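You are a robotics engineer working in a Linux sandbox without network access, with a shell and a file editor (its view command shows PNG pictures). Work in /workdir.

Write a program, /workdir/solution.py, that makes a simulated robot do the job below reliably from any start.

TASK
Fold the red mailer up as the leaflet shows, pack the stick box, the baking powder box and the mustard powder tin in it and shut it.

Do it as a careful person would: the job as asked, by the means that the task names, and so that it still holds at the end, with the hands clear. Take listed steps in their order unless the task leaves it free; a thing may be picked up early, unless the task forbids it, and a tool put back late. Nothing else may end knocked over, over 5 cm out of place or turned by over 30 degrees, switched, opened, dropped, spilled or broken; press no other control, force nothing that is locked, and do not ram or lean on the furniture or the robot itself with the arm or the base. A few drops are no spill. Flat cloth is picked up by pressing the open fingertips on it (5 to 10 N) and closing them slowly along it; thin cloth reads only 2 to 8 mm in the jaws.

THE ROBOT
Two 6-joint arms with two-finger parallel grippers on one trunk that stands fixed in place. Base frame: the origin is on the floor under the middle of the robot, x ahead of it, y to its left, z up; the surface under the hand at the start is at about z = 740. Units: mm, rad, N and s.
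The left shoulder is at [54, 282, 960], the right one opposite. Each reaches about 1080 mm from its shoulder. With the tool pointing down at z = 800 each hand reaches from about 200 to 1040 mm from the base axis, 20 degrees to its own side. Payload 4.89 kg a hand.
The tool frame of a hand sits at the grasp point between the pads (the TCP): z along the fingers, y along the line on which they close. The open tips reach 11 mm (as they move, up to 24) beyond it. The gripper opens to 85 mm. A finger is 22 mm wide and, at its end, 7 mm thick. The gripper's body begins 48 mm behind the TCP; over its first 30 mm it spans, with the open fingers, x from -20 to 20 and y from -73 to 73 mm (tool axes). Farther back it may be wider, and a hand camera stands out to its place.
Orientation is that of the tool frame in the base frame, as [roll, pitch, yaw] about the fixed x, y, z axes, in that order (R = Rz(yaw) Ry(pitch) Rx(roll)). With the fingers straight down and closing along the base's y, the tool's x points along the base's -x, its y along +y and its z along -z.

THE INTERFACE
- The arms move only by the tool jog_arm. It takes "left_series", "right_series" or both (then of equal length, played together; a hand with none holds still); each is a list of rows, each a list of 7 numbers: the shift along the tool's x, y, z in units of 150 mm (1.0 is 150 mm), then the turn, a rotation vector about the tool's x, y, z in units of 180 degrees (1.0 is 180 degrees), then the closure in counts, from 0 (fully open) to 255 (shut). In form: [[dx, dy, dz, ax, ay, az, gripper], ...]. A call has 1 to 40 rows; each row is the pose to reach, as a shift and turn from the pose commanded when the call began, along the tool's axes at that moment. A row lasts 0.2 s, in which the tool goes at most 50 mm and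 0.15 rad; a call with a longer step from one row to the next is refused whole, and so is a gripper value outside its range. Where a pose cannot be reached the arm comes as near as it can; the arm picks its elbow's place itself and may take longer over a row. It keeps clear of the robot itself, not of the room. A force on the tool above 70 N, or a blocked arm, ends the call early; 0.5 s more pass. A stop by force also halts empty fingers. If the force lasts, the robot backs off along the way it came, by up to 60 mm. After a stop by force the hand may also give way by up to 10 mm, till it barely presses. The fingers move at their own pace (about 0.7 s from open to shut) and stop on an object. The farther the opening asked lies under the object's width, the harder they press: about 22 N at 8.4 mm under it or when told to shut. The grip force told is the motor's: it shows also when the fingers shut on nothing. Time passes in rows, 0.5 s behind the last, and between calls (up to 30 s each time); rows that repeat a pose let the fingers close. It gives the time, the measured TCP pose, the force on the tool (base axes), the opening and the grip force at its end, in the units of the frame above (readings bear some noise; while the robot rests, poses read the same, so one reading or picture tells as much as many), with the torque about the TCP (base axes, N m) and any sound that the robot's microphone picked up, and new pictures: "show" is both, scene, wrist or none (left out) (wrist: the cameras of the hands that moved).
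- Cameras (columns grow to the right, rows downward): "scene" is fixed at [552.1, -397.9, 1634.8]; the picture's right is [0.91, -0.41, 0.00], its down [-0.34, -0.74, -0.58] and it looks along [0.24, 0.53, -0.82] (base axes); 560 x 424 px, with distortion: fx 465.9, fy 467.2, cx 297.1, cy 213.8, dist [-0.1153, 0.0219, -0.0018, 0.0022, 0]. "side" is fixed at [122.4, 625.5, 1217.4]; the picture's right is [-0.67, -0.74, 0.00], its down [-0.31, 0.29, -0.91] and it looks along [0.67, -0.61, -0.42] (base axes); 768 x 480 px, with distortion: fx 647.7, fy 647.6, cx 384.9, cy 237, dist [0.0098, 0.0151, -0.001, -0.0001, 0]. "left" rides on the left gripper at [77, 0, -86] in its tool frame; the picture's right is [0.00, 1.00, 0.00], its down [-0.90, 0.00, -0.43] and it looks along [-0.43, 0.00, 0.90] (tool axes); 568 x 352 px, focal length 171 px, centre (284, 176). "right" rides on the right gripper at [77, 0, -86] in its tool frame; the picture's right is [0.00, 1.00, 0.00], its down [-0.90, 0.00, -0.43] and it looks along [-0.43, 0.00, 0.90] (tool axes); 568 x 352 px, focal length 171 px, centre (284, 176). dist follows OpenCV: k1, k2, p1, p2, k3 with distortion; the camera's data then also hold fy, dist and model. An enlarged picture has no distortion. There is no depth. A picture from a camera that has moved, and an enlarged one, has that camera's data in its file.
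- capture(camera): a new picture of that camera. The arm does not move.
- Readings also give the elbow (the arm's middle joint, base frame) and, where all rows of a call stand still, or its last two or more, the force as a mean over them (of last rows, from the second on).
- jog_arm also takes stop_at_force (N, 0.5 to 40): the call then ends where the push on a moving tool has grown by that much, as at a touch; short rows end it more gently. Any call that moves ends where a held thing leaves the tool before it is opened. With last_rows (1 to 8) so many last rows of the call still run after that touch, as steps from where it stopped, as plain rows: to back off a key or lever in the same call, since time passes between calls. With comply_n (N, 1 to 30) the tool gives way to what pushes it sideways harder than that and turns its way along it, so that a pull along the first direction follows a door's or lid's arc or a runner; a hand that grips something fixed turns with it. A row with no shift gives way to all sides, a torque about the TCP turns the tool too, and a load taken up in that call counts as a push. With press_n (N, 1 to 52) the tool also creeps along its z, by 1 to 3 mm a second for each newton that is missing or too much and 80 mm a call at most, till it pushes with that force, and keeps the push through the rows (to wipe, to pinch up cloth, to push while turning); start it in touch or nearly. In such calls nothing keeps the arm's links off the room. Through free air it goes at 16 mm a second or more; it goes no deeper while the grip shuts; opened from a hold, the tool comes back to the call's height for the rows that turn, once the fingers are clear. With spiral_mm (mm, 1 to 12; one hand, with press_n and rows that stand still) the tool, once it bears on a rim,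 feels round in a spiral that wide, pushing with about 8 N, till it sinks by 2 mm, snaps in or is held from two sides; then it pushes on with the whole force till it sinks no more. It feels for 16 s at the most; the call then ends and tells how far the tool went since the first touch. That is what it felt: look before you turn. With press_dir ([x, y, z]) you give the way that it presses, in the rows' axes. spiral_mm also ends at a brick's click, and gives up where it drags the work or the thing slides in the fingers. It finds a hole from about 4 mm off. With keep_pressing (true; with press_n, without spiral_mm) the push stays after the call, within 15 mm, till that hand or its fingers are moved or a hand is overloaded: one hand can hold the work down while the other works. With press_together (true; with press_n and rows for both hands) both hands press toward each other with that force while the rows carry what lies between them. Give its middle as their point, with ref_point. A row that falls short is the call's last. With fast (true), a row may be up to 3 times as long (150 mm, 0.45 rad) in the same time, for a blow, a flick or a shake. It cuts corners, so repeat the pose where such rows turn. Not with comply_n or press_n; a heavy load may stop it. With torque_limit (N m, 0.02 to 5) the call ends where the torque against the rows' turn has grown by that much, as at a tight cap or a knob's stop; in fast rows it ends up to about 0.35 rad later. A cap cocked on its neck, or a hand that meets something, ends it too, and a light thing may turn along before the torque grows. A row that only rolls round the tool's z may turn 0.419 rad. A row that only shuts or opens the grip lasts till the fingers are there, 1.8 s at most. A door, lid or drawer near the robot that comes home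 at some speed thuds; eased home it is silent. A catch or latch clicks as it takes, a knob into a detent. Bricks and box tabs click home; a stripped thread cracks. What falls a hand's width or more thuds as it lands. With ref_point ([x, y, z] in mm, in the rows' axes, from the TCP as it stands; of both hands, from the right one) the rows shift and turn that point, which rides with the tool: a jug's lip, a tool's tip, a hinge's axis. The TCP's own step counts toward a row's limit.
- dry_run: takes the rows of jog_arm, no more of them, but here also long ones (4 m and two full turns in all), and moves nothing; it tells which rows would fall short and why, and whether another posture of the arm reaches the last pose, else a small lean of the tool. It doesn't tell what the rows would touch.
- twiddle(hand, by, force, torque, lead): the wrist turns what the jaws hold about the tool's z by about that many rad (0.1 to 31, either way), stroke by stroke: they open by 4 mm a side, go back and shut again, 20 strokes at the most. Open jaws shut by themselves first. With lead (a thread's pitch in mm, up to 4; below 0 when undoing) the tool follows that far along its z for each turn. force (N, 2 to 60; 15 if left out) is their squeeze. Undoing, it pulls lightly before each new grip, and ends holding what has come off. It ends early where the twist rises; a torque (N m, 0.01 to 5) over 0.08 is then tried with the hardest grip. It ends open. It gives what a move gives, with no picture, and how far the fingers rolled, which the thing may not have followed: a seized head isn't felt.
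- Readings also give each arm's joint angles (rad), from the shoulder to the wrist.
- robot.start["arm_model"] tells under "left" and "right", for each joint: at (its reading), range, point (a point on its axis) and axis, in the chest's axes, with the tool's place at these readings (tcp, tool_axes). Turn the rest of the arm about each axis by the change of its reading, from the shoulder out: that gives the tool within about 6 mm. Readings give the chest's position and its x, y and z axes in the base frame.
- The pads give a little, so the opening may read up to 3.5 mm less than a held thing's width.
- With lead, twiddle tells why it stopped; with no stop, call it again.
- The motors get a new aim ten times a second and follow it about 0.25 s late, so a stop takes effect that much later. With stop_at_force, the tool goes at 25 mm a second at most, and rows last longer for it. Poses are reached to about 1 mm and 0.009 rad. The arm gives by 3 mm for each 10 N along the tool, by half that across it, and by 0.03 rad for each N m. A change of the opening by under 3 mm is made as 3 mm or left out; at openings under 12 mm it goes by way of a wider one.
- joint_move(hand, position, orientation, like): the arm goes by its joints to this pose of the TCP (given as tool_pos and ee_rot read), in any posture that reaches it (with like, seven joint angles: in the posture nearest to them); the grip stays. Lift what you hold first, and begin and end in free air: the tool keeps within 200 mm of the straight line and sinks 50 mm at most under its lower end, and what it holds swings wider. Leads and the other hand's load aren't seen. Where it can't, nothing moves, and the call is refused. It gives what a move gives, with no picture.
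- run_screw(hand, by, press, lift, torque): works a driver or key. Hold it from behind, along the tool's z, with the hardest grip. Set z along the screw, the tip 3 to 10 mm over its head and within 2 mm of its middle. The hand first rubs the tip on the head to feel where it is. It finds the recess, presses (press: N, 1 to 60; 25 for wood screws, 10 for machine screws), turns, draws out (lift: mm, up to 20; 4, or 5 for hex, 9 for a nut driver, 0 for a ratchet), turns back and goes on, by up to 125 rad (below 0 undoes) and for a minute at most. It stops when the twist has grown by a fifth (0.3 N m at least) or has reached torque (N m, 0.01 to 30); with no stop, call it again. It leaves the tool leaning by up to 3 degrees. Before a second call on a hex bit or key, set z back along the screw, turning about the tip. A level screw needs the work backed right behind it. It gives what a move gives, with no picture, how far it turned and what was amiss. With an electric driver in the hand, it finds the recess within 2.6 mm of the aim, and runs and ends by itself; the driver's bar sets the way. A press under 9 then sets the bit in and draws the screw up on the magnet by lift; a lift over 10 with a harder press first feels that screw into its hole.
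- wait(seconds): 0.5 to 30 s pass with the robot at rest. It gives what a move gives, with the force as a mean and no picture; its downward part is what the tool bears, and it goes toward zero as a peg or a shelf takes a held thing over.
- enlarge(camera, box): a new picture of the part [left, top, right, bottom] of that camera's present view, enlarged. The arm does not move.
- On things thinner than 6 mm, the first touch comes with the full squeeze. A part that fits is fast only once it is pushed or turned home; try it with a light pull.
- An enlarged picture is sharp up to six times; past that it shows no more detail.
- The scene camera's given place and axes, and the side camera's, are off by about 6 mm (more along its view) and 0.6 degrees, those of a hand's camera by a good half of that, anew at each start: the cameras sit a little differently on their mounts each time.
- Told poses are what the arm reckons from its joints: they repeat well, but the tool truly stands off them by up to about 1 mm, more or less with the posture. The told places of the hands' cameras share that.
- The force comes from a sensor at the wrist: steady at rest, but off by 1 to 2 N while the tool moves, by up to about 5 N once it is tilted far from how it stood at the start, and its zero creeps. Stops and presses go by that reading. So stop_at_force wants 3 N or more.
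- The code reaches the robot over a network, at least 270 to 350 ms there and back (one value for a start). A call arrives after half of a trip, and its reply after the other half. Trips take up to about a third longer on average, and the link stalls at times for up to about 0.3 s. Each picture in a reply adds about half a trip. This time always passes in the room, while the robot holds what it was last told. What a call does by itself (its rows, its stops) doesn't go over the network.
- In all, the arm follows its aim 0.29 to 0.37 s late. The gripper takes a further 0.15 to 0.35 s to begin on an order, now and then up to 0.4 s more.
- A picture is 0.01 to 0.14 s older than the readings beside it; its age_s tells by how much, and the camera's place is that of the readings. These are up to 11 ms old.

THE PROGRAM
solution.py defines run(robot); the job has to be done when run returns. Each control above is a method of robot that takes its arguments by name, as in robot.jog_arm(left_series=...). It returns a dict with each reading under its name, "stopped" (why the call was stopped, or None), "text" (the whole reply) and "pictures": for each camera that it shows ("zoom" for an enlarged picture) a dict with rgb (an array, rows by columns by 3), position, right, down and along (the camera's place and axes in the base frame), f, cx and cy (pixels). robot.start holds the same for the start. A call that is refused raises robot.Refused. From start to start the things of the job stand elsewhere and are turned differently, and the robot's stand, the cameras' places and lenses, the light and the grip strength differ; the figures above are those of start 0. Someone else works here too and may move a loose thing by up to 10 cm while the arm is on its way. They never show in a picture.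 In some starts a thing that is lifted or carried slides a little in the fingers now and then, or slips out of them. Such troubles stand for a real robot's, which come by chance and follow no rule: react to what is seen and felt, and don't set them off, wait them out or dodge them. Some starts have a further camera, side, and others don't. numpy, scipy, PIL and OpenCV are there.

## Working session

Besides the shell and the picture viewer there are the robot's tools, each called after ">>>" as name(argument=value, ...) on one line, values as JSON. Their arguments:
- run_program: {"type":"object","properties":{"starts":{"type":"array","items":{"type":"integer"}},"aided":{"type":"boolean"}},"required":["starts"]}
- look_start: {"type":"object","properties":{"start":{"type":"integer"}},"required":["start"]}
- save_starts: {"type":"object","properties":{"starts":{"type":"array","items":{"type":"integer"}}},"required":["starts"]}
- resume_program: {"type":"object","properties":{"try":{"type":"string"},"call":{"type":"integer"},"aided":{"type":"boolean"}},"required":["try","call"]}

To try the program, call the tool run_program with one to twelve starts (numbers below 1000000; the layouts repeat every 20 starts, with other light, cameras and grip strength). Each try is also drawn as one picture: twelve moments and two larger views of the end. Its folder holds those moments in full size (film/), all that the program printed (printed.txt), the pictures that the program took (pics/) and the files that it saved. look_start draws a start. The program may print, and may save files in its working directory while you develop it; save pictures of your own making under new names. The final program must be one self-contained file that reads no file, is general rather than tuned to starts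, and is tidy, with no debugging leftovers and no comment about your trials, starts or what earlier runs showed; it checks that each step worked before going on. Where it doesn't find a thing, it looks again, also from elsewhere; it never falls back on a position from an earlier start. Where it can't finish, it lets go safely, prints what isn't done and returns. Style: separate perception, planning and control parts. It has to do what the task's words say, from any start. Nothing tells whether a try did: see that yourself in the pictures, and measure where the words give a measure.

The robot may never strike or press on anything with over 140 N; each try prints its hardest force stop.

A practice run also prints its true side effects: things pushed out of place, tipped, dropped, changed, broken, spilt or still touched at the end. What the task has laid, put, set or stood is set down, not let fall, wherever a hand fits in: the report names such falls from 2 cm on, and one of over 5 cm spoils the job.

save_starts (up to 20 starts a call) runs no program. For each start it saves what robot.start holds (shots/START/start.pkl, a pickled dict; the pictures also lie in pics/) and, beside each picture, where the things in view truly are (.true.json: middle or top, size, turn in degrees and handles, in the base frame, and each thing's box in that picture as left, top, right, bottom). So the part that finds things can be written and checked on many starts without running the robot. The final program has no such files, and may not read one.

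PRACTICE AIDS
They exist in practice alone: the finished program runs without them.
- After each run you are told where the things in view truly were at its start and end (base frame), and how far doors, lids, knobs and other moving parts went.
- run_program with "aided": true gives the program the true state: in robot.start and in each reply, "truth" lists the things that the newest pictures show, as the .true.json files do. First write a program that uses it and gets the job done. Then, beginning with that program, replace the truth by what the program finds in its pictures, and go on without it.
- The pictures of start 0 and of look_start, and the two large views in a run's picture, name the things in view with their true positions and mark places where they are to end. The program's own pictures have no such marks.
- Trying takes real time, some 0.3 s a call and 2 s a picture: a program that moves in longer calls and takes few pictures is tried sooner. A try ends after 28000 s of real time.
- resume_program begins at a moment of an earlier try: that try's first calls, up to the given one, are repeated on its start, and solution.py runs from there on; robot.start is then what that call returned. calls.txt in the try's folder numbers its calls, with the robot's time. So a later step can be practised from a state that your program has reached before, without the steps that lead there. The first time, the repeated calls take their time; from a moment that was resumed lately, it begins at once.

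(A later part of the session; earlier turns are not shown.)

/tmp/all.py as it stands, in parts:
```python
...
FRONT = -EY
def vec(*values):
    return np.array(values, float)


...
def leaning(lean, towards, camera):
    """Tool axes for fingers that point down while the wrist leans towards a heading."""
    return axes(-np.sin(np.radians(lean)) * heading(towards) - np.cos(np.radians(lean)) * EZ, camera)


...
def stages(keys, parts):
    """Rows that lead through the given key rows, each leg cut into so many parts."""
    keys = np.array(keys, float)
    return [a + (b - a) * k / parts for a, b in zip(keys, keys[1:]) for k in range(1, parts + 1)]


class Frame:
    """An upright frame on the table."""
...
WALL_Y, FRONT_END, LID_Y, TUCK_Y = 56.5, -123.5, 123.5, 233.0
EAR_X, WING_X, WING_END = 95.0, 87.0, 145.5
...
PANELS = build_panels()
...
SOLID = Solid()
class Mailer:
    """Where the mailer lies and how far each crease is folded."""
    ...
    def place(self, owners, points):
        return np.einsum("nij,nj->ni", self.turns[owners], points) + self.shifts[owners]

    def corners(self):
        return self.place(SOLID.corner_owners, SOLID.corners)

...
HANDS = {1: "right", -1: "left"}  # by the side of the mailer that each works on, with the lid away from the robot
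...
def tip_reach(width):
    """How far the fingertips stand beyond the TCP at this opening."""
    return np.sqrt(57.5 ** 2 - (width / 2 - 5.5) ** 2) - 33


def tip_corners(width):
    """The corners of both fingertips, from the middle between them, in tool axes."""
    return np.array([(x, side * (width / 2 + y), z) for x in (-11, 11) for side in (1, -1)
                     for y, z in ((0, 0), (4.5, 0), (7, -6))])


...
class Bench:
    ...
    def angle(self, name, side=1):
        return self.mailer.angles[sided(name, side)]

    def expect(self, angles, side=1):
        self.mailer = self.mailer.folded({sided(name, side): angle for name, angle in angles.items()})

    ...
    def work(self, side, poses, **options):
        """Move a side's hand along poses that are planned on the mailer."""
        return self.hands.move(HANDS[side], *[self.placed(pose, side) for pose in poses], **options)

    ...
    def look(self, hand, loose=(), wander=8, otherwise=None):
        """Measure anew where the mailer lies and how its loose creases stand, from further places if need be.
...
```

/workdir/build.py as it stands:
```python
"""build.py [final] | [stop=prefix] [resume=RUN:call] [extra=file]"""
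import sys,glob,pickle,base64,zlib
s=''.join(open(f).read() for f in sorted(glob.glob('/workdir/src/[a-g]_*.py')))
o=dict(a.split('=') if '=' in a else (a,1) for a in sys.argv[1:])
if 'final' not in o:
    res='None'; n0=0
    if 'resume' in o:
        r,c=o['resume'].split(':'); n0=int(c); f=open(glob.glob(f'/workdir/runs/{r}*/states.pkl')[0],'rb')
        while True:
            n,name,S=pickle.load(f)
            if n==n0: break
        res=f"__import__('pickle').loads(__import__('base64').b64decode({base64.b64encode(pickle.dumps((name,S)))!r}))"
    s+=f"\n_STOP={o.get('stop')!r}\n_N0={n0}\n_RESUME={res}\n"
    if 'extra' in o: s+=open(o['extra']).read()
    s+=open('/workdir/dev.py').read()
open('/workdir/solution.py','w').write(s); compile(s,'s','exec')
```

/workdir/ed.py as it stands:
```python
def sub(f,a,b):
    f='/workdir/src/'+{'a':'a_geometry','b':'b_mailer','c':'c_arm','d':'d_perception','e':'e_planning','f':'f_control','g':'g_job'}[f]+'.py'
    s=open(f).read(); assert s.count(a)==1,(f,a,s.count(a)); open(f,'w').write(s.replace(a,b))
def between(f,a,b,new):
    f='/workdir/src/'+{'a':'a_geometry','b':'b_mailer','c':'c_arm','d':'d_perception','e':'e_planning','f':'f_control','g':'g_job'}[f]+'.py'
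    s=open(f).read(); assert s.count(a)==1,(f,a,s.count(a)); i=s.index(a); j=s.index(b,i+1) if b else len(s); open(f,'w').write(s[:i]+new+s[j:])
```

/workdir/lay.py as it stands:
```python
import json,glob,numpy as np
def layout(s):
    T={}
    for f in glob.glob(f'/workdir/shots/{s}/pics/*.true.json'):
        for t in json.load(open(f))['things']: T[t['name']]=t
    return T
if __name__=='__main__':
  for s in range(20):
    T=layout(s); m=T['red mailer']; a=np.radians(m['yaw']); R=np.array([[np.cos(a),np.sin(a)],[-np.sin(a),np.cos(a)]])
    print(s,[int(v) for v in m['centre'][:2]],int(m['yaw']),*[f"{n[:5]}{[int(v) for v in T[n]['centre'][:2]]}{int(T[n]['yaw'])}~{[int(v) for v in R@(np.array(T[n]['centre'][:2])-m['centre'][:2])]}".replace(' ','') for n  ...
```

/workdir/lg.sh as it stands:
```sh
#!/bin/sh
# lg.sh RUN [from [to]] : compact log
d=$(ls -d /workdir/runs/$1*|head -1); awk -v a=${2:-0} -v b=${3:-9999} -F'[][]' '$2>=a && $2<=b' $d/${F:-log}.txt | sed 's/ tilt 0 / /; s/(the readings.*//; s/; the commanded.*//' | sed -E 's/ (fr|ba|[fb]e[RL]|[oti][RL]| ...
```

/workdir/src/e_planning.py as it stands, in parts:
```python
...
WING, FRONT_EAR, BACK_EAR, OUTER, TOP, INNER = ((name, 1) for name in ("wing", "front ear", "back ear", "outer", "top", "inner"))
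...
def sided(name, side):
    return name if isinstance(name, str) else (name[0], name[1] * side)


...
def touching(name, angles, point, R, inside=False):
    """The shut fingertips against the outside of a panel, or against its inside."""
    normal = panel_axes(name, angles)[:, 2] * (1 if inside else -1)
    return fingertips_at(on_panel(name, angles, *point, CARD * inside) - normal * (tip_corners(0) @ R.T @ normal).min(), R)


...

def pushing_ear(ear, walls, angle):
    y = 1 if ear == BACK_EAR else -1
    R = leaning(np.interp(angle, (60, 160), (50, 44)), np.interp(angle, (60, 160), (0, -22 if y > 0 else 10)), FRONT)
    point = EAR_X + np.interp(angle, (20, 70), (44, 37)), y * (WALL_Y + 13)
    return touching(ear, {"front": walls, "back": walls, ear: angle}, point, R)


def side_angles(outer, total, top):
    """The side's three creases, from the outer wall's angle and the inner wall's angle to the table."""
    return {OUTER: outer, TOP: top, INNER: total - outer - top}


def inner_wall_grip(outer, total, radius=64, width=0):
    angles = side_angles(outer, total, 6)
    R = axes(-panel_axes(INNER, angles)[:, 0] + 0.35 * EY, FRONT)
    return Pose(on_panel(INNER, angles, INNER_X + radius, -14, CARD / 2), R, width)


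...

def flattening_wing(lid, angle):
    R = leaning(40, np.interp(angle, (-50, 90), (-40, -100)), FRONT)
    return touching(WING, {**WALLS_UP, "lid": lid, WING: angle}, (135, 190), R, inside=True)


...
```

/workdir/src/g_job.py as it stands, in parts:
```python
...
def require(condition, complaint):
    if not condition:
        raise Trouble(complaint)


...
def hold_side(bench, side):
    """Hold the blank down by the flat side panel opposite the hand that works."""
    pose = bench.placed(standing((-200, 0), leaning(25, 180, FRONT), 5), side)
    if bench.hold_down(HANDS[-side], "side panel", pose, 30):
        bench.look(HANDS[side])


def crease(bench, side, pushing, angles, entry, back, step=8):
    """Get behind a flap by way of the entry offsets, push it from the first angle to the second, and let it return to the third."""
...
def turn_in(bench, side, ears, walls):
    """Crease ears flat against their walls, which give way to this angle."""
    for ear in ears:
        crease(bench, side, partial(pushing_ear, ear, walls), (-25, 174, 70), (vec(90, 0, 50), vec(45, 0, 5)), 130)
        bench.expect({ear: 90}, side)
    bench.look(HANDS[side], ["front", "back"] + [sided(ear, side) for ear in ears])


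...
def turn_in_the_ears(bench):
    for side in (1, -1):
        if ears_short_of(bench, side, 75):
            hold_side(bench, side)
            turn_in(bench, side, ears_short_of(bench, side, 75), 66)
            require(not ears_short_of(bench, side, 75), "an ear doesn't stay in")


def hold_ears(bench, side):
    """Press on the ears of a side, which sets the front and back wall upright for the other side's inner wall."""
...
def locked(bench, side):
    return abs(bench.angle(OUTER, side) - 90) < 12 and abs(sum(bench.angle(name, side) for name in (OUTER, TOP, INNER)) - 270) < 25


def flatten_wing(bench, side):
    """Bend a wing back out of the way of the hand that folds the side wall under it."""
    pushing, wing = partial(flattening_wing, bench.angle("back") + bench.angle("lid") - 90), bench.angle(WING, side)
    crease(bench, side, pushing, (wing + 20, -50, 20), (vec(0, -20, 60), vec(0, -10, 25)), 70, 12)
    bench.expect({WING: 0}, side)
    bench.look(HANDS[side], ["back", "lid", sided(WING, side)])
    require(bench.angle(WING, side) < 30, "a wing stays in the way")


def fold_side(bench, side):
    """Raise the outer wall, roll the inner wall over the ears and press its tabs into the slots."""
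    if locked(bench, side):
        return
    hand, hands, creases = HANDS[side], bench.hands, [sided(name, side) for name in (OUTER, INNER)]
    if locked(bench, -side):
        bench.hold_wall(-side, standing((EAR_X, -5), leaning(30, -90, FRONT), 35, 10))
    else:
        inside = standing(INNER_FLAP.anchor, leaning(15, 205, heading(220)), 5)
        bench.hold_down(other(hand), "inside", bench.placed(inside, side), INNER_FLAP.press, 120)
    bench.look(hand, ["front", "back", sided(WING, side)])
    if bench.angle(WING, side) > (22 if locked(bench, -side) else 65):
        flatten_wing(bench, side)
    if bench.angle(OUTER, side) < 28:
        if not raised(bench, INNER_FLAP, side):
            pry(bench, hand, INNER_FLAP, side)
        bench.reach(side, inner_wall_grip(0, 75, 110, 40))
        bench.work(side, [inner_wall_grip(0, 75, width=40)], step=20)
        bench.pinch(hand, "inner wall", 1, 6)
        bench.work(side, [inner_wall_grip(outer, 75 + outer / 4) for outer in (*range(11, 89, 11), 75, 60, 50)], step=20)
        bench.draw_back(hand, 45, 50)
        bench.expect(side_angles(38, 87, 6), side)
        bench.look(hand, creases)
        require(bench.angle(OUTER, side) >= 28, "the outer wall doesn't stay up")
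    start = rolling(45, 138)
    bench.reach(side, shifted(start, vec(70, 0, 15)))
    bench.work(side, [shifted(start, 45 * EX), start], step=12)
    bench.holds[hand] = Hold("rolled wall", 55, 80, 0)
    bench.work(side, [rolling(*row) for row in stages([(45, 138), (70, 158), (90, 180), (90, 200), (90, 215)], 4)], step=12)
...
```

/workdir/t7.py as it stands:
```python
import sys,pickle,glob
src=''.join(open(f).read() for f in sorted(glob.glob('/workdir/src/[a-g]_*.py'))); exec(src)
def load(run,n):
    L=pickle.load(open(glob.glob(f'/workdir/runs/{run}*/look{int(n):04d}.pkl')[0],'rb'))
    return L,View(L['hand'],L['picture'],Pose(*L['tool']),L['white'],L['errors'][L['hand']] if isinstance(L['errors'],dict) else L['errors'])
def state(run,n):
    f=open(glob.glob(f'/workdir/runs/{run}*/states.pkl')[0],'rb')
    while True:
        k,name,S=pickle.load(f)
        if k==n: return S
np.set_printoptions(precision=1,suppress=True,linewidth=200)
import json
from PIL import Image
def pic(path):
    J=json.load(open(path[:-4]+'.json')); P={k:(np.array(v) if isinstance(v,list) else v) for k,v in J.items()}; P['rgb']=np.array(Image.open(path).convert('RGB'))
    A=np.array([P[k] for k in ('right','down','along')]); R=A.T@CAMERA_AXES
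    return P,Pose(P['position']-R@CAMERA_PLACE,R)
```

```bash
cd /workdir && python3 - <<'E'
from ed import *
between('e','def pushing_ear(ear, walls, angle):','def side_angles','''def pushing_ear(ear, walls, angle):
    """The fingertips low on an ear, whose wall gives way to the angle `walls` as the ear nears it."""
    y, wall = 1 if ear == BACK_EAR else -1, np.interp(angle, (90, 150), (max(walls, 82), walls))
    R = leaning(np.interp(angle, (60, 160), (50, 44)), np.interp(angle, (60, 160), (0, -22 if y > 0 else 10)), FRONT)
    point = EAR_X + np.interp(angle, (20, 70), (44, 37)), y * (WALL_Y + 14)
    return touching(ear, {"front": wall, "back": wall, ear: angle}, point, R)


''')
sub('g','''    """Crease ears flat against their walls, which give way to this angle."""\n''','''    """Crease ears flat against their walls, so that they spring back to a right angle."""\n''')
E
cat > /tmp/a.py <<'E'
import glob
exec(''.join(open(f).read() for f in sorted(glob.glob('/workdir/src/[a-g]_*.py'))))
np.set_printoptions(precision=1,suppress=True)
for ear in (FRONT_EAR,BACK_EAR):
  for walls in (66,90):
    for a in (-25,0,45,90,120,150,165,174):
        p=pushing_ear(ear,walls,a); c=p.p+tip_reach(0)*p.R[:,2]+tip_corners(0)@p.R.T
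        print(ear,walls,a,p.p,'low',c[:,2].min().round(1))
E
python3 /tmp/a.py; python3 build.py stop="fold the wings" resume=064_start8:138
```

```text
('front ear', 1) 66 -25 [147.1 -90.3  26.5] low 7.4
('front ear', 1) 66 0 [157.6 -72.   29. ] low 10.0
('front ear', 1) 66 45 [150.4 -38.2  33.8] low 14.8
('front ear', 1) 66 90 [117.9 -20.9  36.7] low 16.9
('front ear', 1) 66 120 [101.2 -23.7  41.7] low 21.1
('front ear', 1) 66 150 [ 84.7 -34.8  42.6] low 21.3
('front ear', 1) 66 165 [ 78.7 -40.9  39.9] low 18.4
('front ear', 1) 66 174 [ 76.  -45.   38.1] low 16.6
('front ear', 1) 90 -25 [147.  -89.   31.1] low 12.1
('front ear', 1) 90 0 [157.6 -69.   31.1] low 12.1
('front ear', 1) 90 45 [150.2 -35.9  31.1] low 12.1
('front ear', 1) 90 90 [117.9 -18.6  31.7] low 11.9
('front ear', 1) 90 120 [101.9 -18.   32.2] low 11.7
('front ear', 1) 90 150 [ 85.8 -24.8  32.8] low 11.5
('front ear', 1) 90 165 [ 79.1 -31.8  32.9] low 11.4
('front ear', 1) 90 174 [ 76.1 -37.2  32.9] low 11.4
('back ear', 1) 66 -25 [147.1  90.3  26.5] low 7.4
('back ear', 1) 66 0 [157.6  72.   29. ] low 10.0
('back ear', 1) 66 45 [150.4  38.2  33.8] low 14.8
('back ear', 1) 66 90 [118.2  19.7  36.7] low 16.5
('back ear', 1) 66 120 [100.3  21.9  41.6] low 20.4
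('back ear', 1) 66 150 [83.4 32.4 42.2] low 20.0
('back ear', 1) 66 165 [77.4 38.4 39.5] low 16.9
('back ear', 1) 66 174 [75.  42.4 37.7] low 15.2
('back ear', 1) 90 -25 [147.   89.   31.1] low 12.1
('back ear', 1) 90 0 [157.6  69.   31.1] low 12.1
('back ear', 1) 90 45 [150.2  35.9  31.1] low 12.1
('back ear', 1) 90 90 [118.2  17.4  31.7] low 11.5
('back ear', 1) 90 120 [101.   16.2  32.2] low 11.0
('back ear', 1) 90 150 [84.7 22.3 32.8] low 10.5
('back ear', 1) 90 165 [78.  28.9 32.9] low 10.4
('back ear', 1) 90 174 [75.1 34.2 32.9] low 10.4
```

>>> resume_program(try="064_start8", call=138, aided=true)

```text
start 8: the program ran to its end; ended at 696 s after 132 calls; force stops 1, the hardest at 72 N; side effects: gift box right side is still touched; gift box right inner is still touched; gift box left inner is still touched; picture: runs/066_start8/film.png
truly, at the start (base frame, mm): red mailer middle [647.0, -104.0, 741.0], turned -55.0 degrees; stick box middle [589.0, 214.0, 749.0], turned 1.0 degrees; red mailer inside top [650.0, -101.0, 743.0], turned -55.0 degrees; baking powder box middle [758.0, -394.0, 749.0], turned -166.0 degrees; mustard powder tin middle [709.0, -494.0, 749.0], turned -107.0 degrees; red mailer left inner wall middle [529.0, 64.0, 741.0], turned to 0.0 degrees (shut 90.0, open 0.0); red mailer left back ear middle [651.0, 45.0, 741.0], turned to 0.0 degrees (shut 90.0, open 0.0); red mailer left wall top middle [550.0, 34.0, 741.0], turned to 0.0 degrees (shut 90.0, open 0.0); red mailer right front ear middle [644.0, -253.0, 741.0], turned to -0.0 degrees (shut 90.0, open 0.0); red mailer left outer wall middle [571.0, 4.0, 741.0], turned to -0.0 degrees (shut 90.0, open 0.0); red mailer left lid wing middle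 [729.0, 90.0, 741.0], turned to 0.0 degrees (shut 90.0, open 0.0); red mailer right inner wall middle [765.0, -272.0, 741.0], turned to 0.0 degrees (shut 90.0, open 0.0); red mailer right wall top middle [744.0, -242.0, 741.0], turned to 0.0 degrees (shut 90.0, open 0.0); red mailer left front ear middle [506.0, -57.0, 741.0], turned to -0.0 degrees (shut 90.0, open 0.0); red mailer right outer wall middle [723.0, -212.0, 741.0], turned to -0.0 degrees (shut 90.0, open 0.0); red mailer back wall middle [721.0, -52.0, 741.0], turned to -0.0 degrees (shut 90.0, open 0.0)
truly, at the end (base frame, mm): red mailer middle [612.0, -10.0, 752.0], turned -91.0 degrees; stick box middle [596.0, 325.0, 749.0], turned 0.0 degrees; red mailer inside top [616.0, -10.0, 754.0], turned -91.0 degrees; baking powder box middle [758.0, -394.0, 749.0], turned -166.0 degrees; mustard powder tin middle [709.0, -494.0, 749.0], turned -107.0 degrees; red mailer right wall top middle [610.0, -111.0, 809.0], turned to 90.9 degrees (shut 90.0, open 0.0); red mailer right front ear middle [578.0, -107.0, 775.0], turned to 90.0 degrees (shut 90.0, open 0.0); red mailer right inner wall middle [610.0, -105.0, 776.0], turned to 89.5 degrees (shut 90.0, open 0.0); red mailer right outer wall middle [610.0, -111.0, 775.0], turned to 90.4 degrees (shut 90.0, open 0.0); red mailer left inner wall middle [614.0, 126.0, 857.0], turned to 41.5 degrees (shut 90.0, open 0.0); red mailer right back ear middle [641.0, -108.0, 774.0], turned to 90.0 degrees (shut 90.0, open 0.0); red mailer left wall top middle [615.0, 127.0, 822.0], turned to -1.0 degrees (shut 90.0, open 0.0); red mailer left lid wing middle [664.0, 87.0, 886.0], turned to -1.2 degrees (shut 90.0, open 0.0); red mailer right lid wing middle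 [654.0, -135.0, 860.0], turned to 13.1 degrees (shut 90.0, open 0.0); red mailer left outer wall middle [614.0, 107.0, 791.0], turned to 49.5 degrees (shut 90.0, open 0.0); red mailer left front ear middle [581.0, 83.0, 796.0], turned to 86.0 degrees (shut 90.0, open 0.0)
truly, parts that move: red mailer left inner wall turns from 90 (shut) to 0 (open) degrees: 0 at the start, 0 to 137.7 on the way, 41.5 at the end; red mailer left back ear turns from 90 (shut) to 0 (open) degrees: 0 at the start, -7.7 to 169.1 on the way, 88.5 at the end; red mailer left wall top turns from 90 (shut) to 0 (open) degrees: 0 at the start, -1.4 to 13.4 on the way, -1 at the end; red mailer right front ear turns from 90 (shut) to 0 (open) degrees: -0 at the start, -4.6 to 171.2 on the way, 90 at the end; red mailer left outer wall turns from 90 (shut) to 0 (open) degrees: -0 at the start, -0 to 49.5 on the way, 49.5 at the end; red mailer left lid wing turns from 90 (shut) to 0 (open) degrees: 0 at the start, -2.1 to 0.1 on the way, -1.2 at the end; red mailer right inner wall turns from 90 (shut) to 0 (open) degrees: 0 at the start, 0 to 134.7 on the way, 89.5 at the end; red mailer right wall top turns from 90 (shut) to 0 (open) degrees: 0 at the start, -1.5 to 94.7 on the way, 90.9 at the end
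fold the side walls: stopped in row 10 (left hand): the force on the tool passed its limit at 72 N (the readings are from after the stop); the commanded pose is now the measured one
```

```bash
cd /workdir && ./lg.sh 066_start8 130 275; F=calls_log W=230 ./lg.sh 066_start8 262 275; ls runs/066_start8/film | head -20
```

```text
[138] ===== turn in the ears
[138] > hold_side 1
[138] > hold_down left side panel 30
[138] > crease 1 130
[143] > crease 1 130
[150] LOOK r sup 0.80 mis 0.013 0.6s at [603.6 -0.7 -88. ] err [-0.4 -0.7 -0. ] fr=64/65 ba=58/58 li=12 wR=39/40 feL=-5/-4 beL=-0/-8 
[150] > hold_side -1
[150] > hold_down right side panel 30
[158] LOOK l sup 0.82 mis 0.017 0.4s at [603. -0.1 -87.9] err [-1. -0.1 0.1] fr=64/65 ba=57/58 li=13 wR=40/40 feL=-5 beL=-2/-8 
[158] > crease -1 130
[163] > crease -1 130
[170] LOOK l sup 0.75 mis 0.018 0.6s at [602.8 -0.4 -88. ] err [-1.2 -0.4 0. ] fr=63/63 ba=58/60 li=13 wR=40/40 
[170] ===== fold the side walls
[170] > fold_side 1
[170] > hold_down left inside 40 120
[178] LOOK r sup 0.78 mis 0.015 0.5s at [603.9 -0.5 -88. ] err [-0.1 -0.5 -0. ] fr=63/63 ba=58/60 li=13/12 wR=39 
[178] > pry right ('inner', 1) 1
[189] LOOK r sup 0.79 mis 0.017 0.5s at [603.5 -0.4 -88.3] err [-0.5 -0.4 -0.3] fr=63/63 ba=59/60 li=13/12 tR=12 iR=60 wR=39 
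[192] pinch inner wall 3.1 [-0.8 -3.2 -0.2]
[197] LOOK r sup 0.76 mis 0.018 0.5s at [603.7 -0.2 -88.3] err [-0.3 -0.2 -0.3] fr=63/63 ba=59/60 li=13/12 oR=36/38 tR=6 iR=38 wR=39 
[200] > hold_ears -1
[204] LOOK l sup 0.79 mis 0.018 0.5s at [603.6 0.9 -88. ] err [-1.4 -0.1 -0. ] fr=63/63 ba=58/60 li=13/12 tR=7/7 iR=116/118 wR=39/40 
[220] LOOK l sup 0.73 mis 0.007 0.5s at [603.6 1.2 -88.1] err [-1.4 -0.8 -0.1] fr=76/76 ba=73/75 li=11/9 tR=7/6 iR=116/119 wR=39/22 
[236] pinch doubled wall 9.2 [-0.3 1.9 0.7]
[242] heard: click, click
[250] LOOK r sup 0.78 mis 0.038 0.6s at [607.5 4.2 -90.4] err [-0.5 1.2 -0.4] li=8/6/94 wR=39/13 feL=86/86 
[250] > fold_side -1
[250] > hold_wall 1
[253] pinch side wall 9.7 [-0.4 -2.5 0.2]
[255] LOOK l sup 0.66 mis 0.038 0.5s at [607.5 4.2 -90.3] err [-0.5 0.2 -0.3] li=8/6/94 wR=39/13 feL=86 
[255] > pry left ('inner', 1) -1
[266] LOOK l sup 0.71 mis 0.021 0.5s at [607.6 3.9 -90.3] err [-0.4 -0.1 -0.3] li=8/6 wR=39/13 feL=85 tL=12 iL=61 
[269] pinch inner wall 3.1 [-0.8 1.1 0.4]
[270] STOP stopped in row 10 (left hand): the force on the tool passed its limit at 72 N 
[270] TROUBLE fold_side stopped in row 10 (left hand): the force on the tool passed its limit at 72 N 
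[270] > recover
[262] l 6 [-253.3 -10.2 74.6] F [1.1 -0.3 -0.1] w 0.0 [608, 4, 742] -90.0 0 li=6 wR=13 iL=12
[263] l 39 [-133.8 -28.3 60.2] F [-0.5 -0.2 0.7] w 0.0 [608, 4, 742] -90.0 0 wR=13 feL=86 tL=9 iL=138
[264] l 14 [-227. -28.6 132. ] F [-0.2 -0.3 -1.4] w 0.0 [608, 4, 742] -90.0 0 li=6 wR=13 iL=70
[265] l 18 [-164.4 6.1 250.2] F [-0.1 -1.6 0.2] w 85.3 [608, 4, 742] -90.0 0 li=6 wR=13
[267] l 10 [-199.9 -14.8 107.4] F [0.4 -1.4 1.3] w 40.3 [608, 4, 742] -90.0 0 wR=13 iL=70
[268] l 3 [-188.1 -13.9 63.2] F [0. -0.7 0.7] w 40.3 [608, 4, 741] -90.0 0 wR=13 feL=86 iL=70
[269] l 2 [-188.3 -14.1 63.1] F [-1.1 -0.8 0.4] w 3.1 [608, 4, 742] -90.0 0 wR=13 feL=86 iL=74
[270] l 13 [-118.2 -8.8 147.2] F [-6.3 -0.5 0.3] w 3.1 [612, -10, 752] -91.0 6 wR=13 feL=86 oL=50 iL=41
00_355s.png
01_374s.png
02_394s.png
03_442s.png
04_468s.png
05_493s.png
06_519s.png
07_548s.png
08_577s.png
09_641s.png
10_677s.png
11_696s.png
```

View /workdir/runs/066_start8/film.png

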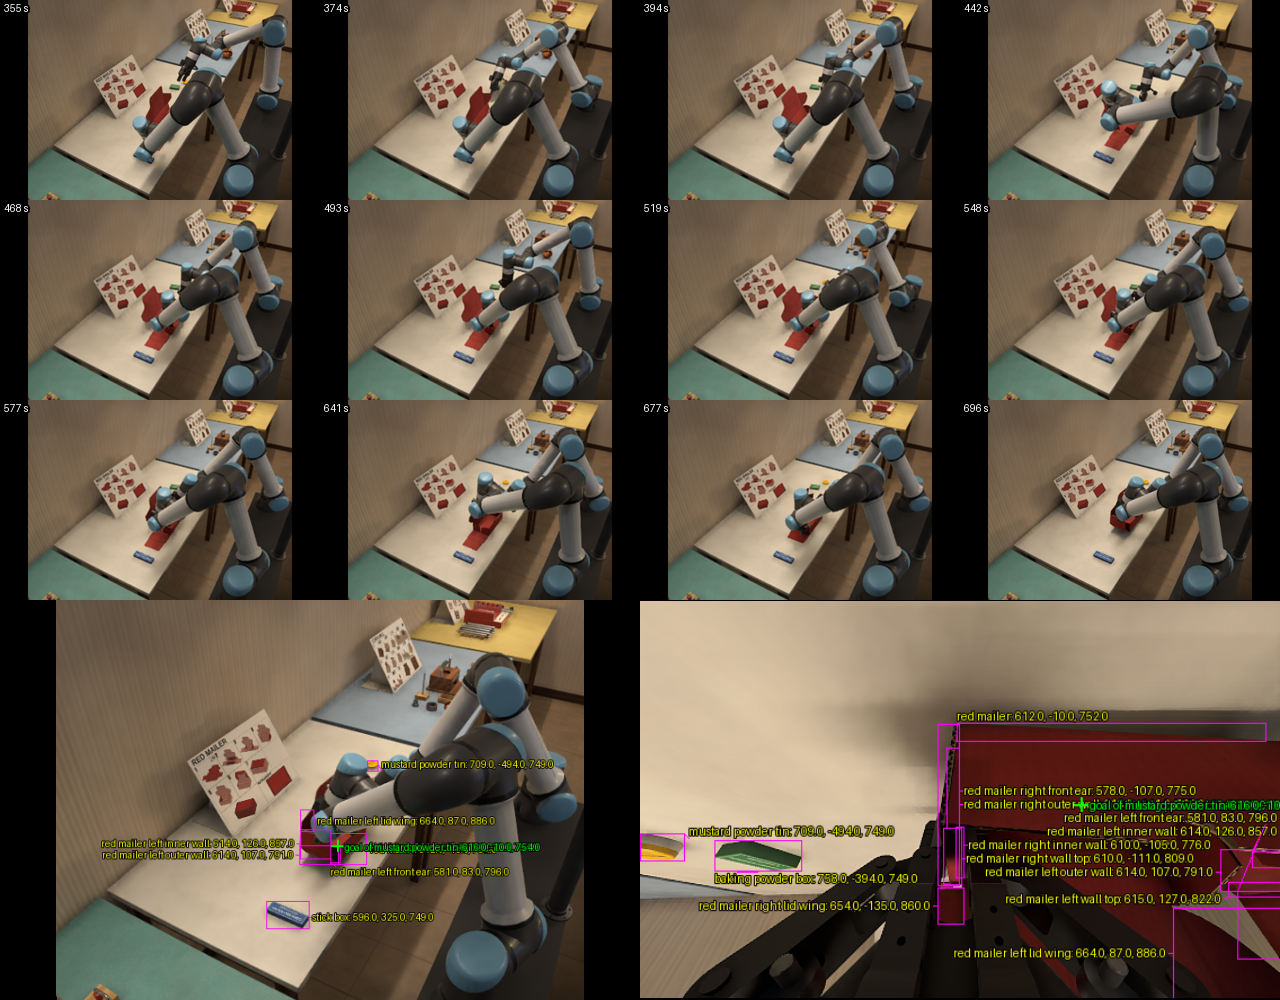

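```bash
cd /workdir && cat > /tmp/cmp.py <<'E'
import glob,re,pickle,sys
for r in sys.argv[1:]:
  for d in sorted(glob.glob(f'/workdir/runs/{r}*')):
    try: L=open(d+'/log.txt').read().splitlines(); C=open(d+'/calls_log.txt').read().splitlines()
    except: continue
    pins=[int(l[1:l.index(']')]) for l in L if 'pinch inner wall' in l]
    print('##',d[14:])
    looks=sorted(glob.glob(d+'/look*.pkl'))
    for n in pins[:4]:
        lk=[f for f in looks if int(f[-8:-4])<n][-1]; T=pickle.load(open(lk,'rb'))['truth']
        s=' '.join(f"{''.join(w[0] for w in k.split())}={v['now']:.1f}" for k,v in T.items() if 'now' in v and ('ear' in k or k in('front wall','back wall','lid')))
        c=[l for l in C if l.startswith(f'[{n+1}]')][0]
        print(n,s,'\n     ',re.sub(r' +',' ',c)[:200])
E
python3 /tmp/cmp.py 059_start4 062_start0 062_start5 064 066
```

```text
## 059_start4
203 fw=67.5 bw=66.1 lfe=84.5 lbe=84.0 rfe=85.1 rbe=83.9 l=11.7 
      [204] r 13 [147.7 -7.8 123.3] F [ 0.5 -1.2 2.1] w 2.7 [605.0, 0.0, 741.0] -88.0 0 fr=68 ba=66 feR=85 beR=84 oR=52 iR=36 wR=45 feL=84 beL=84
275 rfe=89.5 rbe=89.5 fw=90.6 bw=88.8 l=7.9 
      [276] l 13 [-148. -7.8 122. ] F [-0.1 -0.9 -0.1] w 2.7 [608.0, 6.0, 742.0] -90.0 0 feR=90 beR=90 oR=90 tR=92 iR=88 wR=23 feL=86 oL=49 tL=6 iL=32
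## 062_start0
205 fw=70.2 bw=65.6 lfe=85.4 lbe=84.0 rfe=84.3 rbe=85.3 l=9.7 
      [206] r 13 [147.7 -8.4 122.7] F [ 0. -3.1 0.1] w 2.8 [649.0, 1.0, 741.0] -89.0 0 fr=70 ba=66 feR=84 beR=85 oR=51 iR=38 wR=43 feL=85 beL=84
261 rfe=89.6 rbe=89.5 fw=90.6 bw=88.0 l=6.9 
      [262] l 13 [-147.8 -8.1 122.5] F [ 0.5 -0.1 0. ] w 2.8 [651.0, 5.0, 742.0] -88.0 0 feR=90 beR=90 oR=90 tR=82 iR=98 wR=50 feL=87 oL=50 tL=5 iL=33
## 062_start5
200 fw=69.1 bw=64.5 lfe=85.1 lbe=84.3 rfe=85.4 rbe=85.0 l=10.3 
      [201] r 13 [147.8 -8.2 122.9] F [ 2. -1.5 2.5] w 2.9 [476.0, 2.0, 741.0] -89.0 0 fr=69 ba=64 feR=86 beR=85 oR=51 iR=38 wR=46 feL=85 beL=84
257 rfe=89.5 rbe=89.5 fw=90.7 bw=88.2 l=7.2 
      [258] l 13 [-147.2 -8.3 122.5] F [ 0.1 -0.8 -0.6] w 2.9 [477.0, 4.0, 742.0] -89.0 0 feR=90 beR=90 oR=90 tR=90 iR=91 wR=35 feL=86 oL=50 tL=5 iL=32
## 064_start10
201 fw=67.6 bw=65.4 lfe=84.4 lbe=84.0 rfe=85.6 rbe=83.7 l=11.4 
      [202] r 13 [147.5 -13.6 122.3] F [1.6 0.3 1.5] w 2.6 [605.0, 0.0, 741.0] -89.0 0 fr=68 ba=65 feR=86 beR=84 oR=50 iR=40 wR=44 feL=84 beL=84
262 rfe=89.5 rbe=89.5 fw=90.4 bw=89.9 l=6.6 
      [263] l 13 [-121.8 -11.6 143.9] F [-7. -0.1 -0.4] w 2.6 [608.0, -11.0, 751.0] -91.0 5 feR=90 beR=90 oR=90 tR=90 iR=90 wR=17 feL=86 oL=50 iL=41
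282 rfe=89.5 rbe=89.5 fw=89.4 bw=89.8 l=6.6 
      [283] l 13 [-120.4 -11.5 142.4] F [-4.1 -0.7 -0.8] w 3.3 [609.0, -21.0, 756.0] -92.0 9 feR=90 beR=90 oR=90 tR=84 iR=97 wR=17 feL=86 oL=54 iL=34
302 rfe=89.5 rbe=89.5 fw=89.4 bw=89.8 l=6.8 
      [303] l 13 [-121. -11.6 143.2] F [-3.8 0.1 -2.1] w 3.3 [611.0, -32.0, 758.0] -93.0 9 feR=90 beR=90 oR=90 tR=80 iR=100 wR=17 feL=86 oL=54 iL=33
## 064_start2
204 fw=69.0 bw=63.9 lfe=85.1 lbe=82.4 rfe=85.3 rbe=82.7 l=11.2 
      [205] r 13 [147.8 -13.9 122.7] F [1.3 1.2 1.1] w 2.8 [520.0, -1.0, 741.0] -89.0 0 fr=69 ba=64 feR=86 beR=83 oR=51 iR=38 wR=45 feL=85 beL=82
264 rfe=89.5 rbe=89.5 fw=90.4 bw=89.8 l=8.2 
      [265] l 13 [-120.1 -10.9 143.5] F [-4.6 0.4 0.5] w 2.8 [526.0, -9.0, 751.0] -92.0 5 feR=90 beR=90 oR=90 tR=90 iR=91 wR=21 feL=87 oL=49 iL=43
281 rfe=89.5 rbe=89.5 fw=90.3 bw=89.2 l=8.4 
      [282] l 13 [-114. -10.5 149.3] F [-3.8 -0.1 -0.5] w 3.1 [528.0, -19.0, 760.0] -92.0 10 feR=90 beR=90 oR=90 tR=83 iR=98 wR=21 feL=87 oL=53 iL=34
298 rfe=89.5 rbe=89.5 fw=89.6 bw=89.2 l=8.4 
      [299] l 13 [-147.1 -13.9 122.4] F [ 3.6 0.3 -2.7] w 2.8 [528.0, -19.0, 751.0] -92.0 4 feR=90 beR=90 oR=90 tR=73 iR=107 wR=21 feL=86 oL=51 iL=34
## 064_start6
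200 fw=70.1 bw=64.6 rfe=89.2 rbe=83.1 lfe=84.8 lbe=83.8 l=10.0 
      [201] l 13 [-147.9 -14. 122. ] F [-1.3 -0.1 0.8] w 2.9 [650.0, 0.0, 741.0] -92.0 0 fr=70 ba=65 feR=89 beR=83 feL=85 beL=84 oL=50 iL=39 wL=42
261 lfe=89.5 lbe=89.5 fw=90.2 bw=90.1 l=6.3 
      [262] r 13 [147.5 -14.4 122.2] F [-1. -0.1 0.6] w 3.2 [652.0, -3.0, 742.0] -90.0 0 feR=89 oR=51 iR=39 feL=90 beL=90 oL=90 tL=92 iL=88 wL=16
## 064_start7
201 fw=68.6 bw=63.7 rfe=84.6 rbe=83.0 lfe=85.5 lbe=82.8 l=11.6 
      [202] l 13 [-148. -14.3 122.3] F [-1.7 -3.3 -0.1] w 2.7 [648.0, -2.0, 741.0] -92.0 0 fr=69 ba=64 feR=85 beR=83 feL=86 beL=83 oL=51 iL=35 wL=44
277 lfe=89.5 lbe=89.5 fw=90.2 bw=90.1 l=5.9 
      [278] r 13 [147.9 -14.4 121.5] F [-0.3 0.4 -1.6] w 2.7 [650.0, -8.0, 742.0] -91.0 0 feR=86 oR=50 iR=40 feL=90 beL=90 oL=90 tL=92 iL=88 wL=14
## 064_start8
192 fw=69.0 bw=65.6 lfe=85.0 lbe=83.4 rfe=84.8 rbe=83.1 l=11.9 
      [193] r 13 [147.1 -14.2 122.2] F [ 2.1 -3.1 -0.3] w 2.7 [605.0, -1.0, 741.0] -88.0 0 fr=69 ba=66 feR=85 beR=83 oR=50 iR=34 wR=44 feL=85 beL=83
253 rfe=89.5 rbe=89.5 fw=89.5 bw=89.7 l=7.8 
      [254] l 13 [-118. -9.5 148.1] F [-7.2 -0.5 0.2] w 3.1 [612.0, -13.0, 752.0] -91.0 6 feR=90 beR=90 oR=90 tR=91 iR=89 wR=18 feL=86 oL=50 iL=41
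270 rfe=89.5 rbe=89.5 fw=89.2 bw=89.5 l=7.9 
      [271] l 13 [-147.8 -13.9 122.5] F [ 1.6 -0.3 -3.4] w 2.7 [613.0, -10.0, 750.0] -92.0 4 feR=90 beR=90 oR=90 tR=79 iR=102 wR=18 feL=86 oL=50 iL=35
289 rfe=89.5 rbe=89.5 fw=89.2 bw=89.2 l=8.1 
      [290] l 2 [-205.3 -37.3 127. ] F [ 0.9 -0.2 0.5] w 0.0 [612.0, -15.0, 742.0] -92.0 0 fr=89 ba=89 feR=90 beR=90 oR=90 tR=76 iR=105 wR=18 iL=65
## 064_start9
202 fw=70.1 bw=65.1 lfe=86.0 lbe=82.8 rfe=85.5 rbe=84.0 l=10.6 
      [203] r 13 [147.9 -14.2 122.6] F [0.2 0.4 0.5] w 2.9 [559.0, 1.0, 741.0] -89.0 0 fr=70 ba=65 feR=86 beR=84 oR=51 iR=38 wR=44 feL=86 beL=83
263 rfe=89.5 rbe=89.5 fw=90.5 bw=89.9 l=6.9 
      [264] l 13 [-147.6 -14.5 122.3] F [-1.2 -0.8 1.4] w 3.2 [563.0, 4.0, 742.0] -91.0 0 feR=90 beR=90 oR=90 tR=92 iR=88 wR=19 feL=86 oL=51 iL=39
## 066_start8
192 fw=63.4 bw=59.7 lfe=90.6 lbe=88.6 rfe=89.9 rbe=87.6 l=11.6 
      [193] r 13 [147.6 -14.8 122.4] F [ 2.1 -3.1 1. ] w 2.7 [604.0, 0.0, 741.0] -88.0 0 fr=63 ba=60 feR=90 beR=88 oR=51 iR=39 wR=40 feL=91 beL=89
269 rfe=89.5 rbe=89.5 fw=88.0 bw=90.2 l=6.5 
      [270] l 13 [-118.2 -8.8 147.2] F [-6.3 -0.5 0.3] w 3.1 [612.0, -10.0, 752.0] -91.0 6 feR=90 beR=90 oR=90 tR=91 iR=89 wR=13 feL=86 oL=50 iL=41
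```

```bash
cd /workdir && python3 - <<'E'
from ed import *
between('e','def pushing_ear(ear, walls, angle):','def side_angles','''def pushing_ear(ear, angle):
    y = 1 if ear == BACK_EAR else -1
    R = leaning(np.interp(angle, (60, 160), (50, 44)), np.interp(angle, (60, 160), (0, -22 if y > 0 else 10)), FRONT)
    point = EAR_X + np.interp(angle, (20, 70), (44, 37)), y * (WALL_Y + 13)
    return touching(ear, {"front": 80, "back": 80, ear: angle}, point, R)


''')
between('g','def turn_in(bench, side, ears, walls):','def hold_ears(bench, side):','''def turn_in_the_ears(bench):
    for side in (1, -1):
        ears = [ear for ear in (FRONT_EAR, BACK_EAR) if bench.angle(ear, side) < 72]
        if ears:
            hold_side(bench, side)
            for ear in ears:
                crease(bench, side, partial(pushing_ear, ear), (-25, 168, 70), (vec(90, 0, 50), vec(45, 0, 5)), 130)
                bench.expect({ear: 85}, side)
            bench.look(HANDS[side], ["front", "back"] + [sided(ear, side) for ear in ears])
            require(all(bench.angle(ear, side) >= 72 for ear in ears), "an ear doesn't stay in")


''')
E
cat > /tmp/a.py <<'E'
import glob
exec(''.join(open(f).read() for f in sorted(glob.glob('/workdir/src/[a-g]_*.py'))))
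np.set_printoptions(precision=1,suppress=True,linewidth=200)
names=list(PANELS)
def dist(angles):
    m=Mailer(Frame((0,0,0),0),angles)
    k=SOLID.mark_owners==names.index(INNER); pts=m.place(SOLID.mark_owners[k],SOLID.marks[k])
    c=SOLID.corner_owners==names.index(INNER); pts=np.r_[pts,m.place(SOLID.corner_owners[c],SOLID.corners[c])]
    i=np.flatnonzero(SOLID.owners==names.index(WING))[0]; o=SOLID.owners[i]
    loc=(pts-m.shifts[o])@m.turns[o]
    return (loc@SOLID.planes[i,:,:3].T-SOLID.planes[i,:,3]).max(1).min()
for back,lid,wing in ((90,7,0),(88,7,0),(90,7,-10),(90,7,-25),(90,7,15),(65,12,44),(90,12,44)):
    print(back,lid,wing,'lift',np.array([dist({'back':back,'lid':lid,WING:wing,**side_angles(o,75+o/4,3)}) for o in (40,44,48,50,52,56,60,70,80,88)]),
      'roll',np.array([dist({'back':back,'lid':lid,WING:wing,**side_angles(o,t,8)}) for o,t in stages([(38,87),(45,138),(70,158),(90,180),(90,215)],3)]))
E
python3 /tmp/a.py; grep -h -A2 "> flatten_wing" runs/0*/log.txt | head -20
```

```text
90 7 0 lift [13.3  8.5  3.7  1.2 -0.6 -1.  -1.1 -1.4 -1.4 -1.5] roll [-1.5 -0.9  0.3  0.2  0.3  0.5  0.4  0.1  0.1  0.2  0.2  0.2]
88 7 0 lift [13.3  8.5  3.7  1.6  1.4  1.1  0.9  0.4  0.1  0.1] roll [2.4 2.9 3.7 3.6 3.4 3.1 2.9 2.7 2.7 2.7 2.7 2.7]
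90 7 -10 lift [13.1  9.7  8.5  7.8  7.2  5.9  4.6  1.5 -1.5 -1.5] roll [7.4 4.6 2.8 0.5 0.3 0.7 0.8 0.8 0.8 0.9 1.2 1.3]
90 7 -25 lift [28.8 26.5 24.  22.8 21.5 19.  16.3  9.7  2.9 -1.2] roll [20.  12.3  6.2  0.7  0.8  0.8  0.9  1.1  1.3  1.5  1.7  2. ]
90 7 15 lift [12.8  9.1  4.7  3.   1.  -0.3  0.3 -1.  -1.5 -0.9] roll [-0.9 -1.2 -1.3 -1.2 -1.2 -1.3 -1.1 -1.4 -1.  -1.1 -1.2 -1.3]
65 12 44 lift [24.2 20.9 17.3 15.3 13.8 10.5  6.3  4.2  8.1 12.5] roll [11.8  5.8  9.3 10.6 10.4 10.3 11.7 11.  15.  15.  15.  15. ]
90 12 44 lift [20.8 18.2 15.3 13.2 11.2  6.9  2.5 -1.5 -0.9 -0.8] roll [ 5.3 -1.  -0.9 -0.9  0.2 -0.9 -1.4 -1.1 -0.8 -0.7 -0.8 -0.9]
```

```bash
cd /workdir && python3 - <<'E'
from ed import *
between('g','def flatten_wing(bench, side):','def fold_side(bench, side):','''def bend_wing_back(bench, side, most):
    """Get a wing under this angle, out of the way of the inner wall and of the hand that folds it."""
    wing = bench.angle(WING, side)
    if wing > most:
        pushing = partial(bending_wing_back, bench.angle("back") + bench.angle("lid") - 90)
        crease(bench, side, pushing, (wing + 20, -65, 10), (vec(0, -20, 60), vec(0, -10, 25)), 70, 12)
        bench.expect({WING: -20}, side)
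        bench.look(HANDS[side], ["back", "lid", sided(WING, side)])
        require(bench.angle(WING, side) <= most, "a wing stays in the way")


''')
sub('g','''    if bench.angle(WING, side) > (22 if locked(bench, -side) else 65):
        flatten_wing(bench, side)
''','''    bend_wing_back(bench, side, -7 if locked(bench, -side) else 65)
''')
sub('g','''        bench.work(side, [inner_wall_grip(outer, 75 + outer / 4) for outer in (*range(11, 89, 11), 75, 60, 50)], step=20)
''','''        bench.work(side, [inner_wall_grip(outer, 75 + outer / 4) for outer in range(11, 89, 11)], step=20, stop_at_force=30)
        bench.work(side, [inner_wall_grip(outer, 75 + outer / 4) for outer in (65, 50)], step=20)
''')
sub('e','def flattening_wing(lid, angle):','def bending_wing_back(lid, angle):')
E
sed -i 's/flatten_wing/bend_wing_back/' dev.py; grep -n "flatten" dry.py; sed -i 's/flattening_wing/bending_wing_back/g' dry.py; cat dry.py | head -60; python3 build.py stop="pack" resume=064_start8:234
```

```text
"""kinematic dry run of the whole job on the true layouts: least margins per step"""
exec(open('/workdir/t7.py').read())
from lay import layout
import collections
UP=[i for i,n in enumerate(PANELS) if n in('lid','tuck',('wing',1),('wing',-1))]
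def upper(m,B):
    k=np.isin(SOLID.owners,UP); o=SOLID.owners[k]; P=SOLID.planes[k]
    local=np.einsum("pji,pnj->pni",m.turns[o],B[:,:3]-m.shifts[o,None])
    return ((local@P[...,:3].transpose(0,2,1)-P[:,None,:,3]).max(2).min(0)-B[:,3]).min()
def dry(s,goal_x=None,wing=None):
    S=pickle.load(open(f'shots/{s}/start.pkl','rb')); T=layout(s); V=[]
    for h in('left','right'):
        P=S['pictures'][h]; V.append(View(h,P,Pose(np.array(S[h+'_tool_pos']),Rotation.from_euler('xyz',S[h+'_ee_rot']).as_matrix()),table_white(P,740),np.zeros(6)))
    tab=Table(V,740); sc,m=tab.find_blank(); tab.find_leaflet(m)
    class R: start=S; Refused=KeyError
    b=Bench(R); b.table=tab; fr=lambda n:Frame([*T[n]['centre'][:2],740],np.radians(T[n]['yaw']))
    b.mailer=Mailer(fr('red mailer')); b.things={k:fr(k.name) for k in THINGS}; H=b.hands; worst=collections.defaultdict(lambda:np.full(4,999.))
    def follow(paths,step=40,turn=.14,**o):
        fs=[f.name for f in __import__('traceback').extract_stack()]; fs=[f for f in fs if f not in('follow','move','press','work','<module>','dry','he','reach','set_opening')]
        fl=sys._getframe(1)
        while fl.f_code.co_name in('move','press','work','reach','set_opening','travel','fly_both','draw_back'): fl=fl.f_back
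        key='/'.join(fs[-3:])+f':{fl.f_lineno}'
        for row in H.rows(paths,step,turn):
            H.aim.update(row)
            for h in row:
                B=b.arms[h].balls(row[h]); worst[key]=np.minimum(worst[key],[b.arms[h].margin(row[h]),room(B,tab),gap(B,b.arms[other(h)].balls(H.aim[other(h)])),upper(b.mailer,np.r_[B[:40],B[44:]])])
        H.clicks+=1; return False
    H.follow=follow; H.sync=lambda *a:None; H.force=lambda h:np.zeros(3)
    b.view=lambda *a:None; b.locate=lambda *a,**k:True; b.glance=lambda *a:True; b.pinch=lambda h,*a:H.set_opening(h,0); b.carries=lambda *a:True
    G=globals(); G['require']=lambda *a:None; G.setdefault('hold_ears_',hold_ears)
    def he(bench,side):
        try: hold_ears_(bench,side)
        except Trouble: pass
    G['hold_ears']=he; ex=b.expect
    b.expect=lambda a,side=1:ex({**a,'front':46,'lid':12,WING:42} if a=={'back':77} else {'front':68,'back':65} if a=={'front':78} else {**a,'lid':9,WING:30} if a==WALLS_UP and side==1 else a,side)
    def li(bench,hand,thing,views=3):
        bench.rest(other(hand)); bench.travel(hand,bench.placed(OVERHEAD[0])); at=bench.things[thing]; n=getattr(b,'n',{}); b.n=n
        if not over_the_base(bench.mailer.frame,at): return None
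        n[thing]=n.get(thing,0)+1; return Frame(bench.mailer.frame.local(at.origin) if n[thing]==1 else vec(45,35,3),0)
    G['look_inside']=li
    for name,f in STEPS[1:]:
        try: f(b)
        except Trouble as e: print('  TROUBLE',name,e)
    print(s,'x',round(b.mailer.frame.origin[0]),'back',tab.back)
    for k,v in worst.items():
        if v[0]<LIM[0] or v[1]<LIM[1] or v[2]<LIM[2] or v[3]<LIM[3]: print('   ',k,v.round())
    return b
LIM=(8,0,0,10)
if __name__=='__main__':
    for s in (sys.argv[1:] or range(20)): dry(int(s))
```

>>> resume_program(try="064_start8", call=234, aided=true)

```text
start 8: the program ran to its end; ended at 627 s after 12 calls; force stops 0; side effects: gift box right side is still touched; gift box right inner is still touched; picture: runs/067_start8/film.png
truly, at the start (base frame, mm): red mailer middle [647.0, -104.0, 741.0], turned -55.0 degrees; stick box middle [589.0, 214.0, 749.0], turned 1.0 degrees; red mailer inside top [650.0, -101.0, 743.0], turned -55.0 degrees; baking powder box middle [758.0, -394.0, 749.0], turned -166.0 degrees; mustard powder tin middle [709.0, -494.0, 749.0], turned -107.0 degrees; red mailer left inner wall middle [529.0, 64.0, 741.0], turned to 0.0 degrees (shut 90.0, open 0.0); red mailer left back ear middle [651.0, 45.0, 741.0], turned to 0.0 degrees (shut 90.0, open 0.0); red mailer left wall top middle [550.0, 34.0, 741.0], turned to 0.0 degrees (shut 90.0, open 0.0); red mailer right front ear middle [644.0, -253.0, 741.0], turned to -0.0 degrees (shut 90.0, open 0.0); red mailer left outer wall middle [571.0, 4.0, 741.0], turned to -0.0 degrees (shut 90.0, open 0.0); red mailer left lid wing middle [729.0, 90.0, 741.0], turned to 0.0 degrees (shut 90.0, open 0.0);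 red mailer right inner wall middle [765.0, -272.0, 741.0], turned to 0.0 degrees (shut 90.0, open 0.0); red mailer right wall top middle [744.0, -242.0, 741.0], turned to 0.0 degrees (shut 90.0, open 0.0); red mailer left front ear middle [506.0, -57.0, 741.0], turned to -0.0 degrees (shut 90.0, open 0.0); red mailer right outer wall middle [723.0, -212.0, 741.0], turned to -0.0 degrees (shut 90.0, open 0.0); red mailer back wall middle [721.0, -52.0, 741.0], turned to -0.0 degrees (shut 90.0, open 0.0)
truly, at the end (base frame, mm): red mailer middle [609.0, 2.0, 742.0], turned -91.0 degrees; stick box middle [596.0, 325.0, 749.0], turned 0.0 degrees; red mailer inside top [613.0, 2.0, 743.0], turned -91.0 degrees; baking powder box middle [758.0, -394.0, 749.0], turned -166.0 degrees; mustard powder tin middle [709.0, -494.0, 749.0], turned -107.0 degrees; red mailer right wall top middle [607.0, -93.0, 808.0], turned to 93.3 degrees (shut 90.0, open 0.0); red mailer right front ear middle [576.0, -93.0, 774.0], turned to 89.5 degrees (shut 90.0, open 0.0); red mailer right outer wall middle [607.0, -97.0, 775.0], turned to 89.7 degrees (shut 90.0, open 0.0); red mailer right inner wall middle [607.0, -90.0, 775.0], turned to 87.1 degrees (shut 90.0, open 0.0); red mailer right back ear middle [640.0, -94.0, 775.0], turned to 89.5 degrees (shut 90.0, open 0.0); red mailer right lid wing middle [664.0, -110.0, 864.0], turned to 17.6 degrees (shut 90.0, open 0.0); red mailer front wall middle [552.0, 3.0, 775.0], turned to 89.5 degrees (shut 90.0, open 0.0); red mailer back wall middle [667.0, 1.0, 775.0], turned to 87.3 degrees (shut 90.0, open 0.0); red mailer lid middle [673.0, 1.0, 863.0], turned to -2.1 degrees (shut 90.0, open 0.0); red mailer left lid wing middle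 [675.0, 113.0, 863.0], turned to -1.5 degrees (shut 90.0, open 0.0); red mailer tuck flap middle [680.0, 1.0, 948.0], turned to 0.2 degrees (shut 90.0, open 0.0)
truly, parts that move: red mailer left inner wall turns from 90 (shut) to 0 (open) degrees: 0 at the start, 0 to 0.7 on the way, 0.5 at the end; red mailer left back ear turns from 90 (shut) to 0 (open) degrees: 0 at the start, -7.7 to 159.4 on the way, 83.4 at the end; red mailer left wall top turns from 90 (shut) to 0 (open) degrees: 0 at the start, -0.6 to 0 on the way, -0.5 at the end; red mailer right front ear turns from 90 (shut) to 0 (open) degrees: -0 at the start, -4.6 to 162.1 on the way, 89.5 at the end; red mailer left outer wall turns from 90 (shut) to 0 (open) degrees: -0 at the start, -0 to 0.3 on the way, 0.1 at the end; red mailer left lid wing turns from 90 (shut) to 0 (open) degrees: 0 at the start, -10.1 to 0.1 on the way, -1.5 at the end; red mailer right inner wall turns from 90 (shut) to 0 (open) degrees: 0 at the start, 0 to 132.8 on the way, 87.1 at the end; red mailer right wall top turns from 90 (shut) to 0 (open) degrees: 0 at the start, -0.6 to 94.8 on the way, 93.3 at the end
fold the side walls: a wing stays in the way
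```

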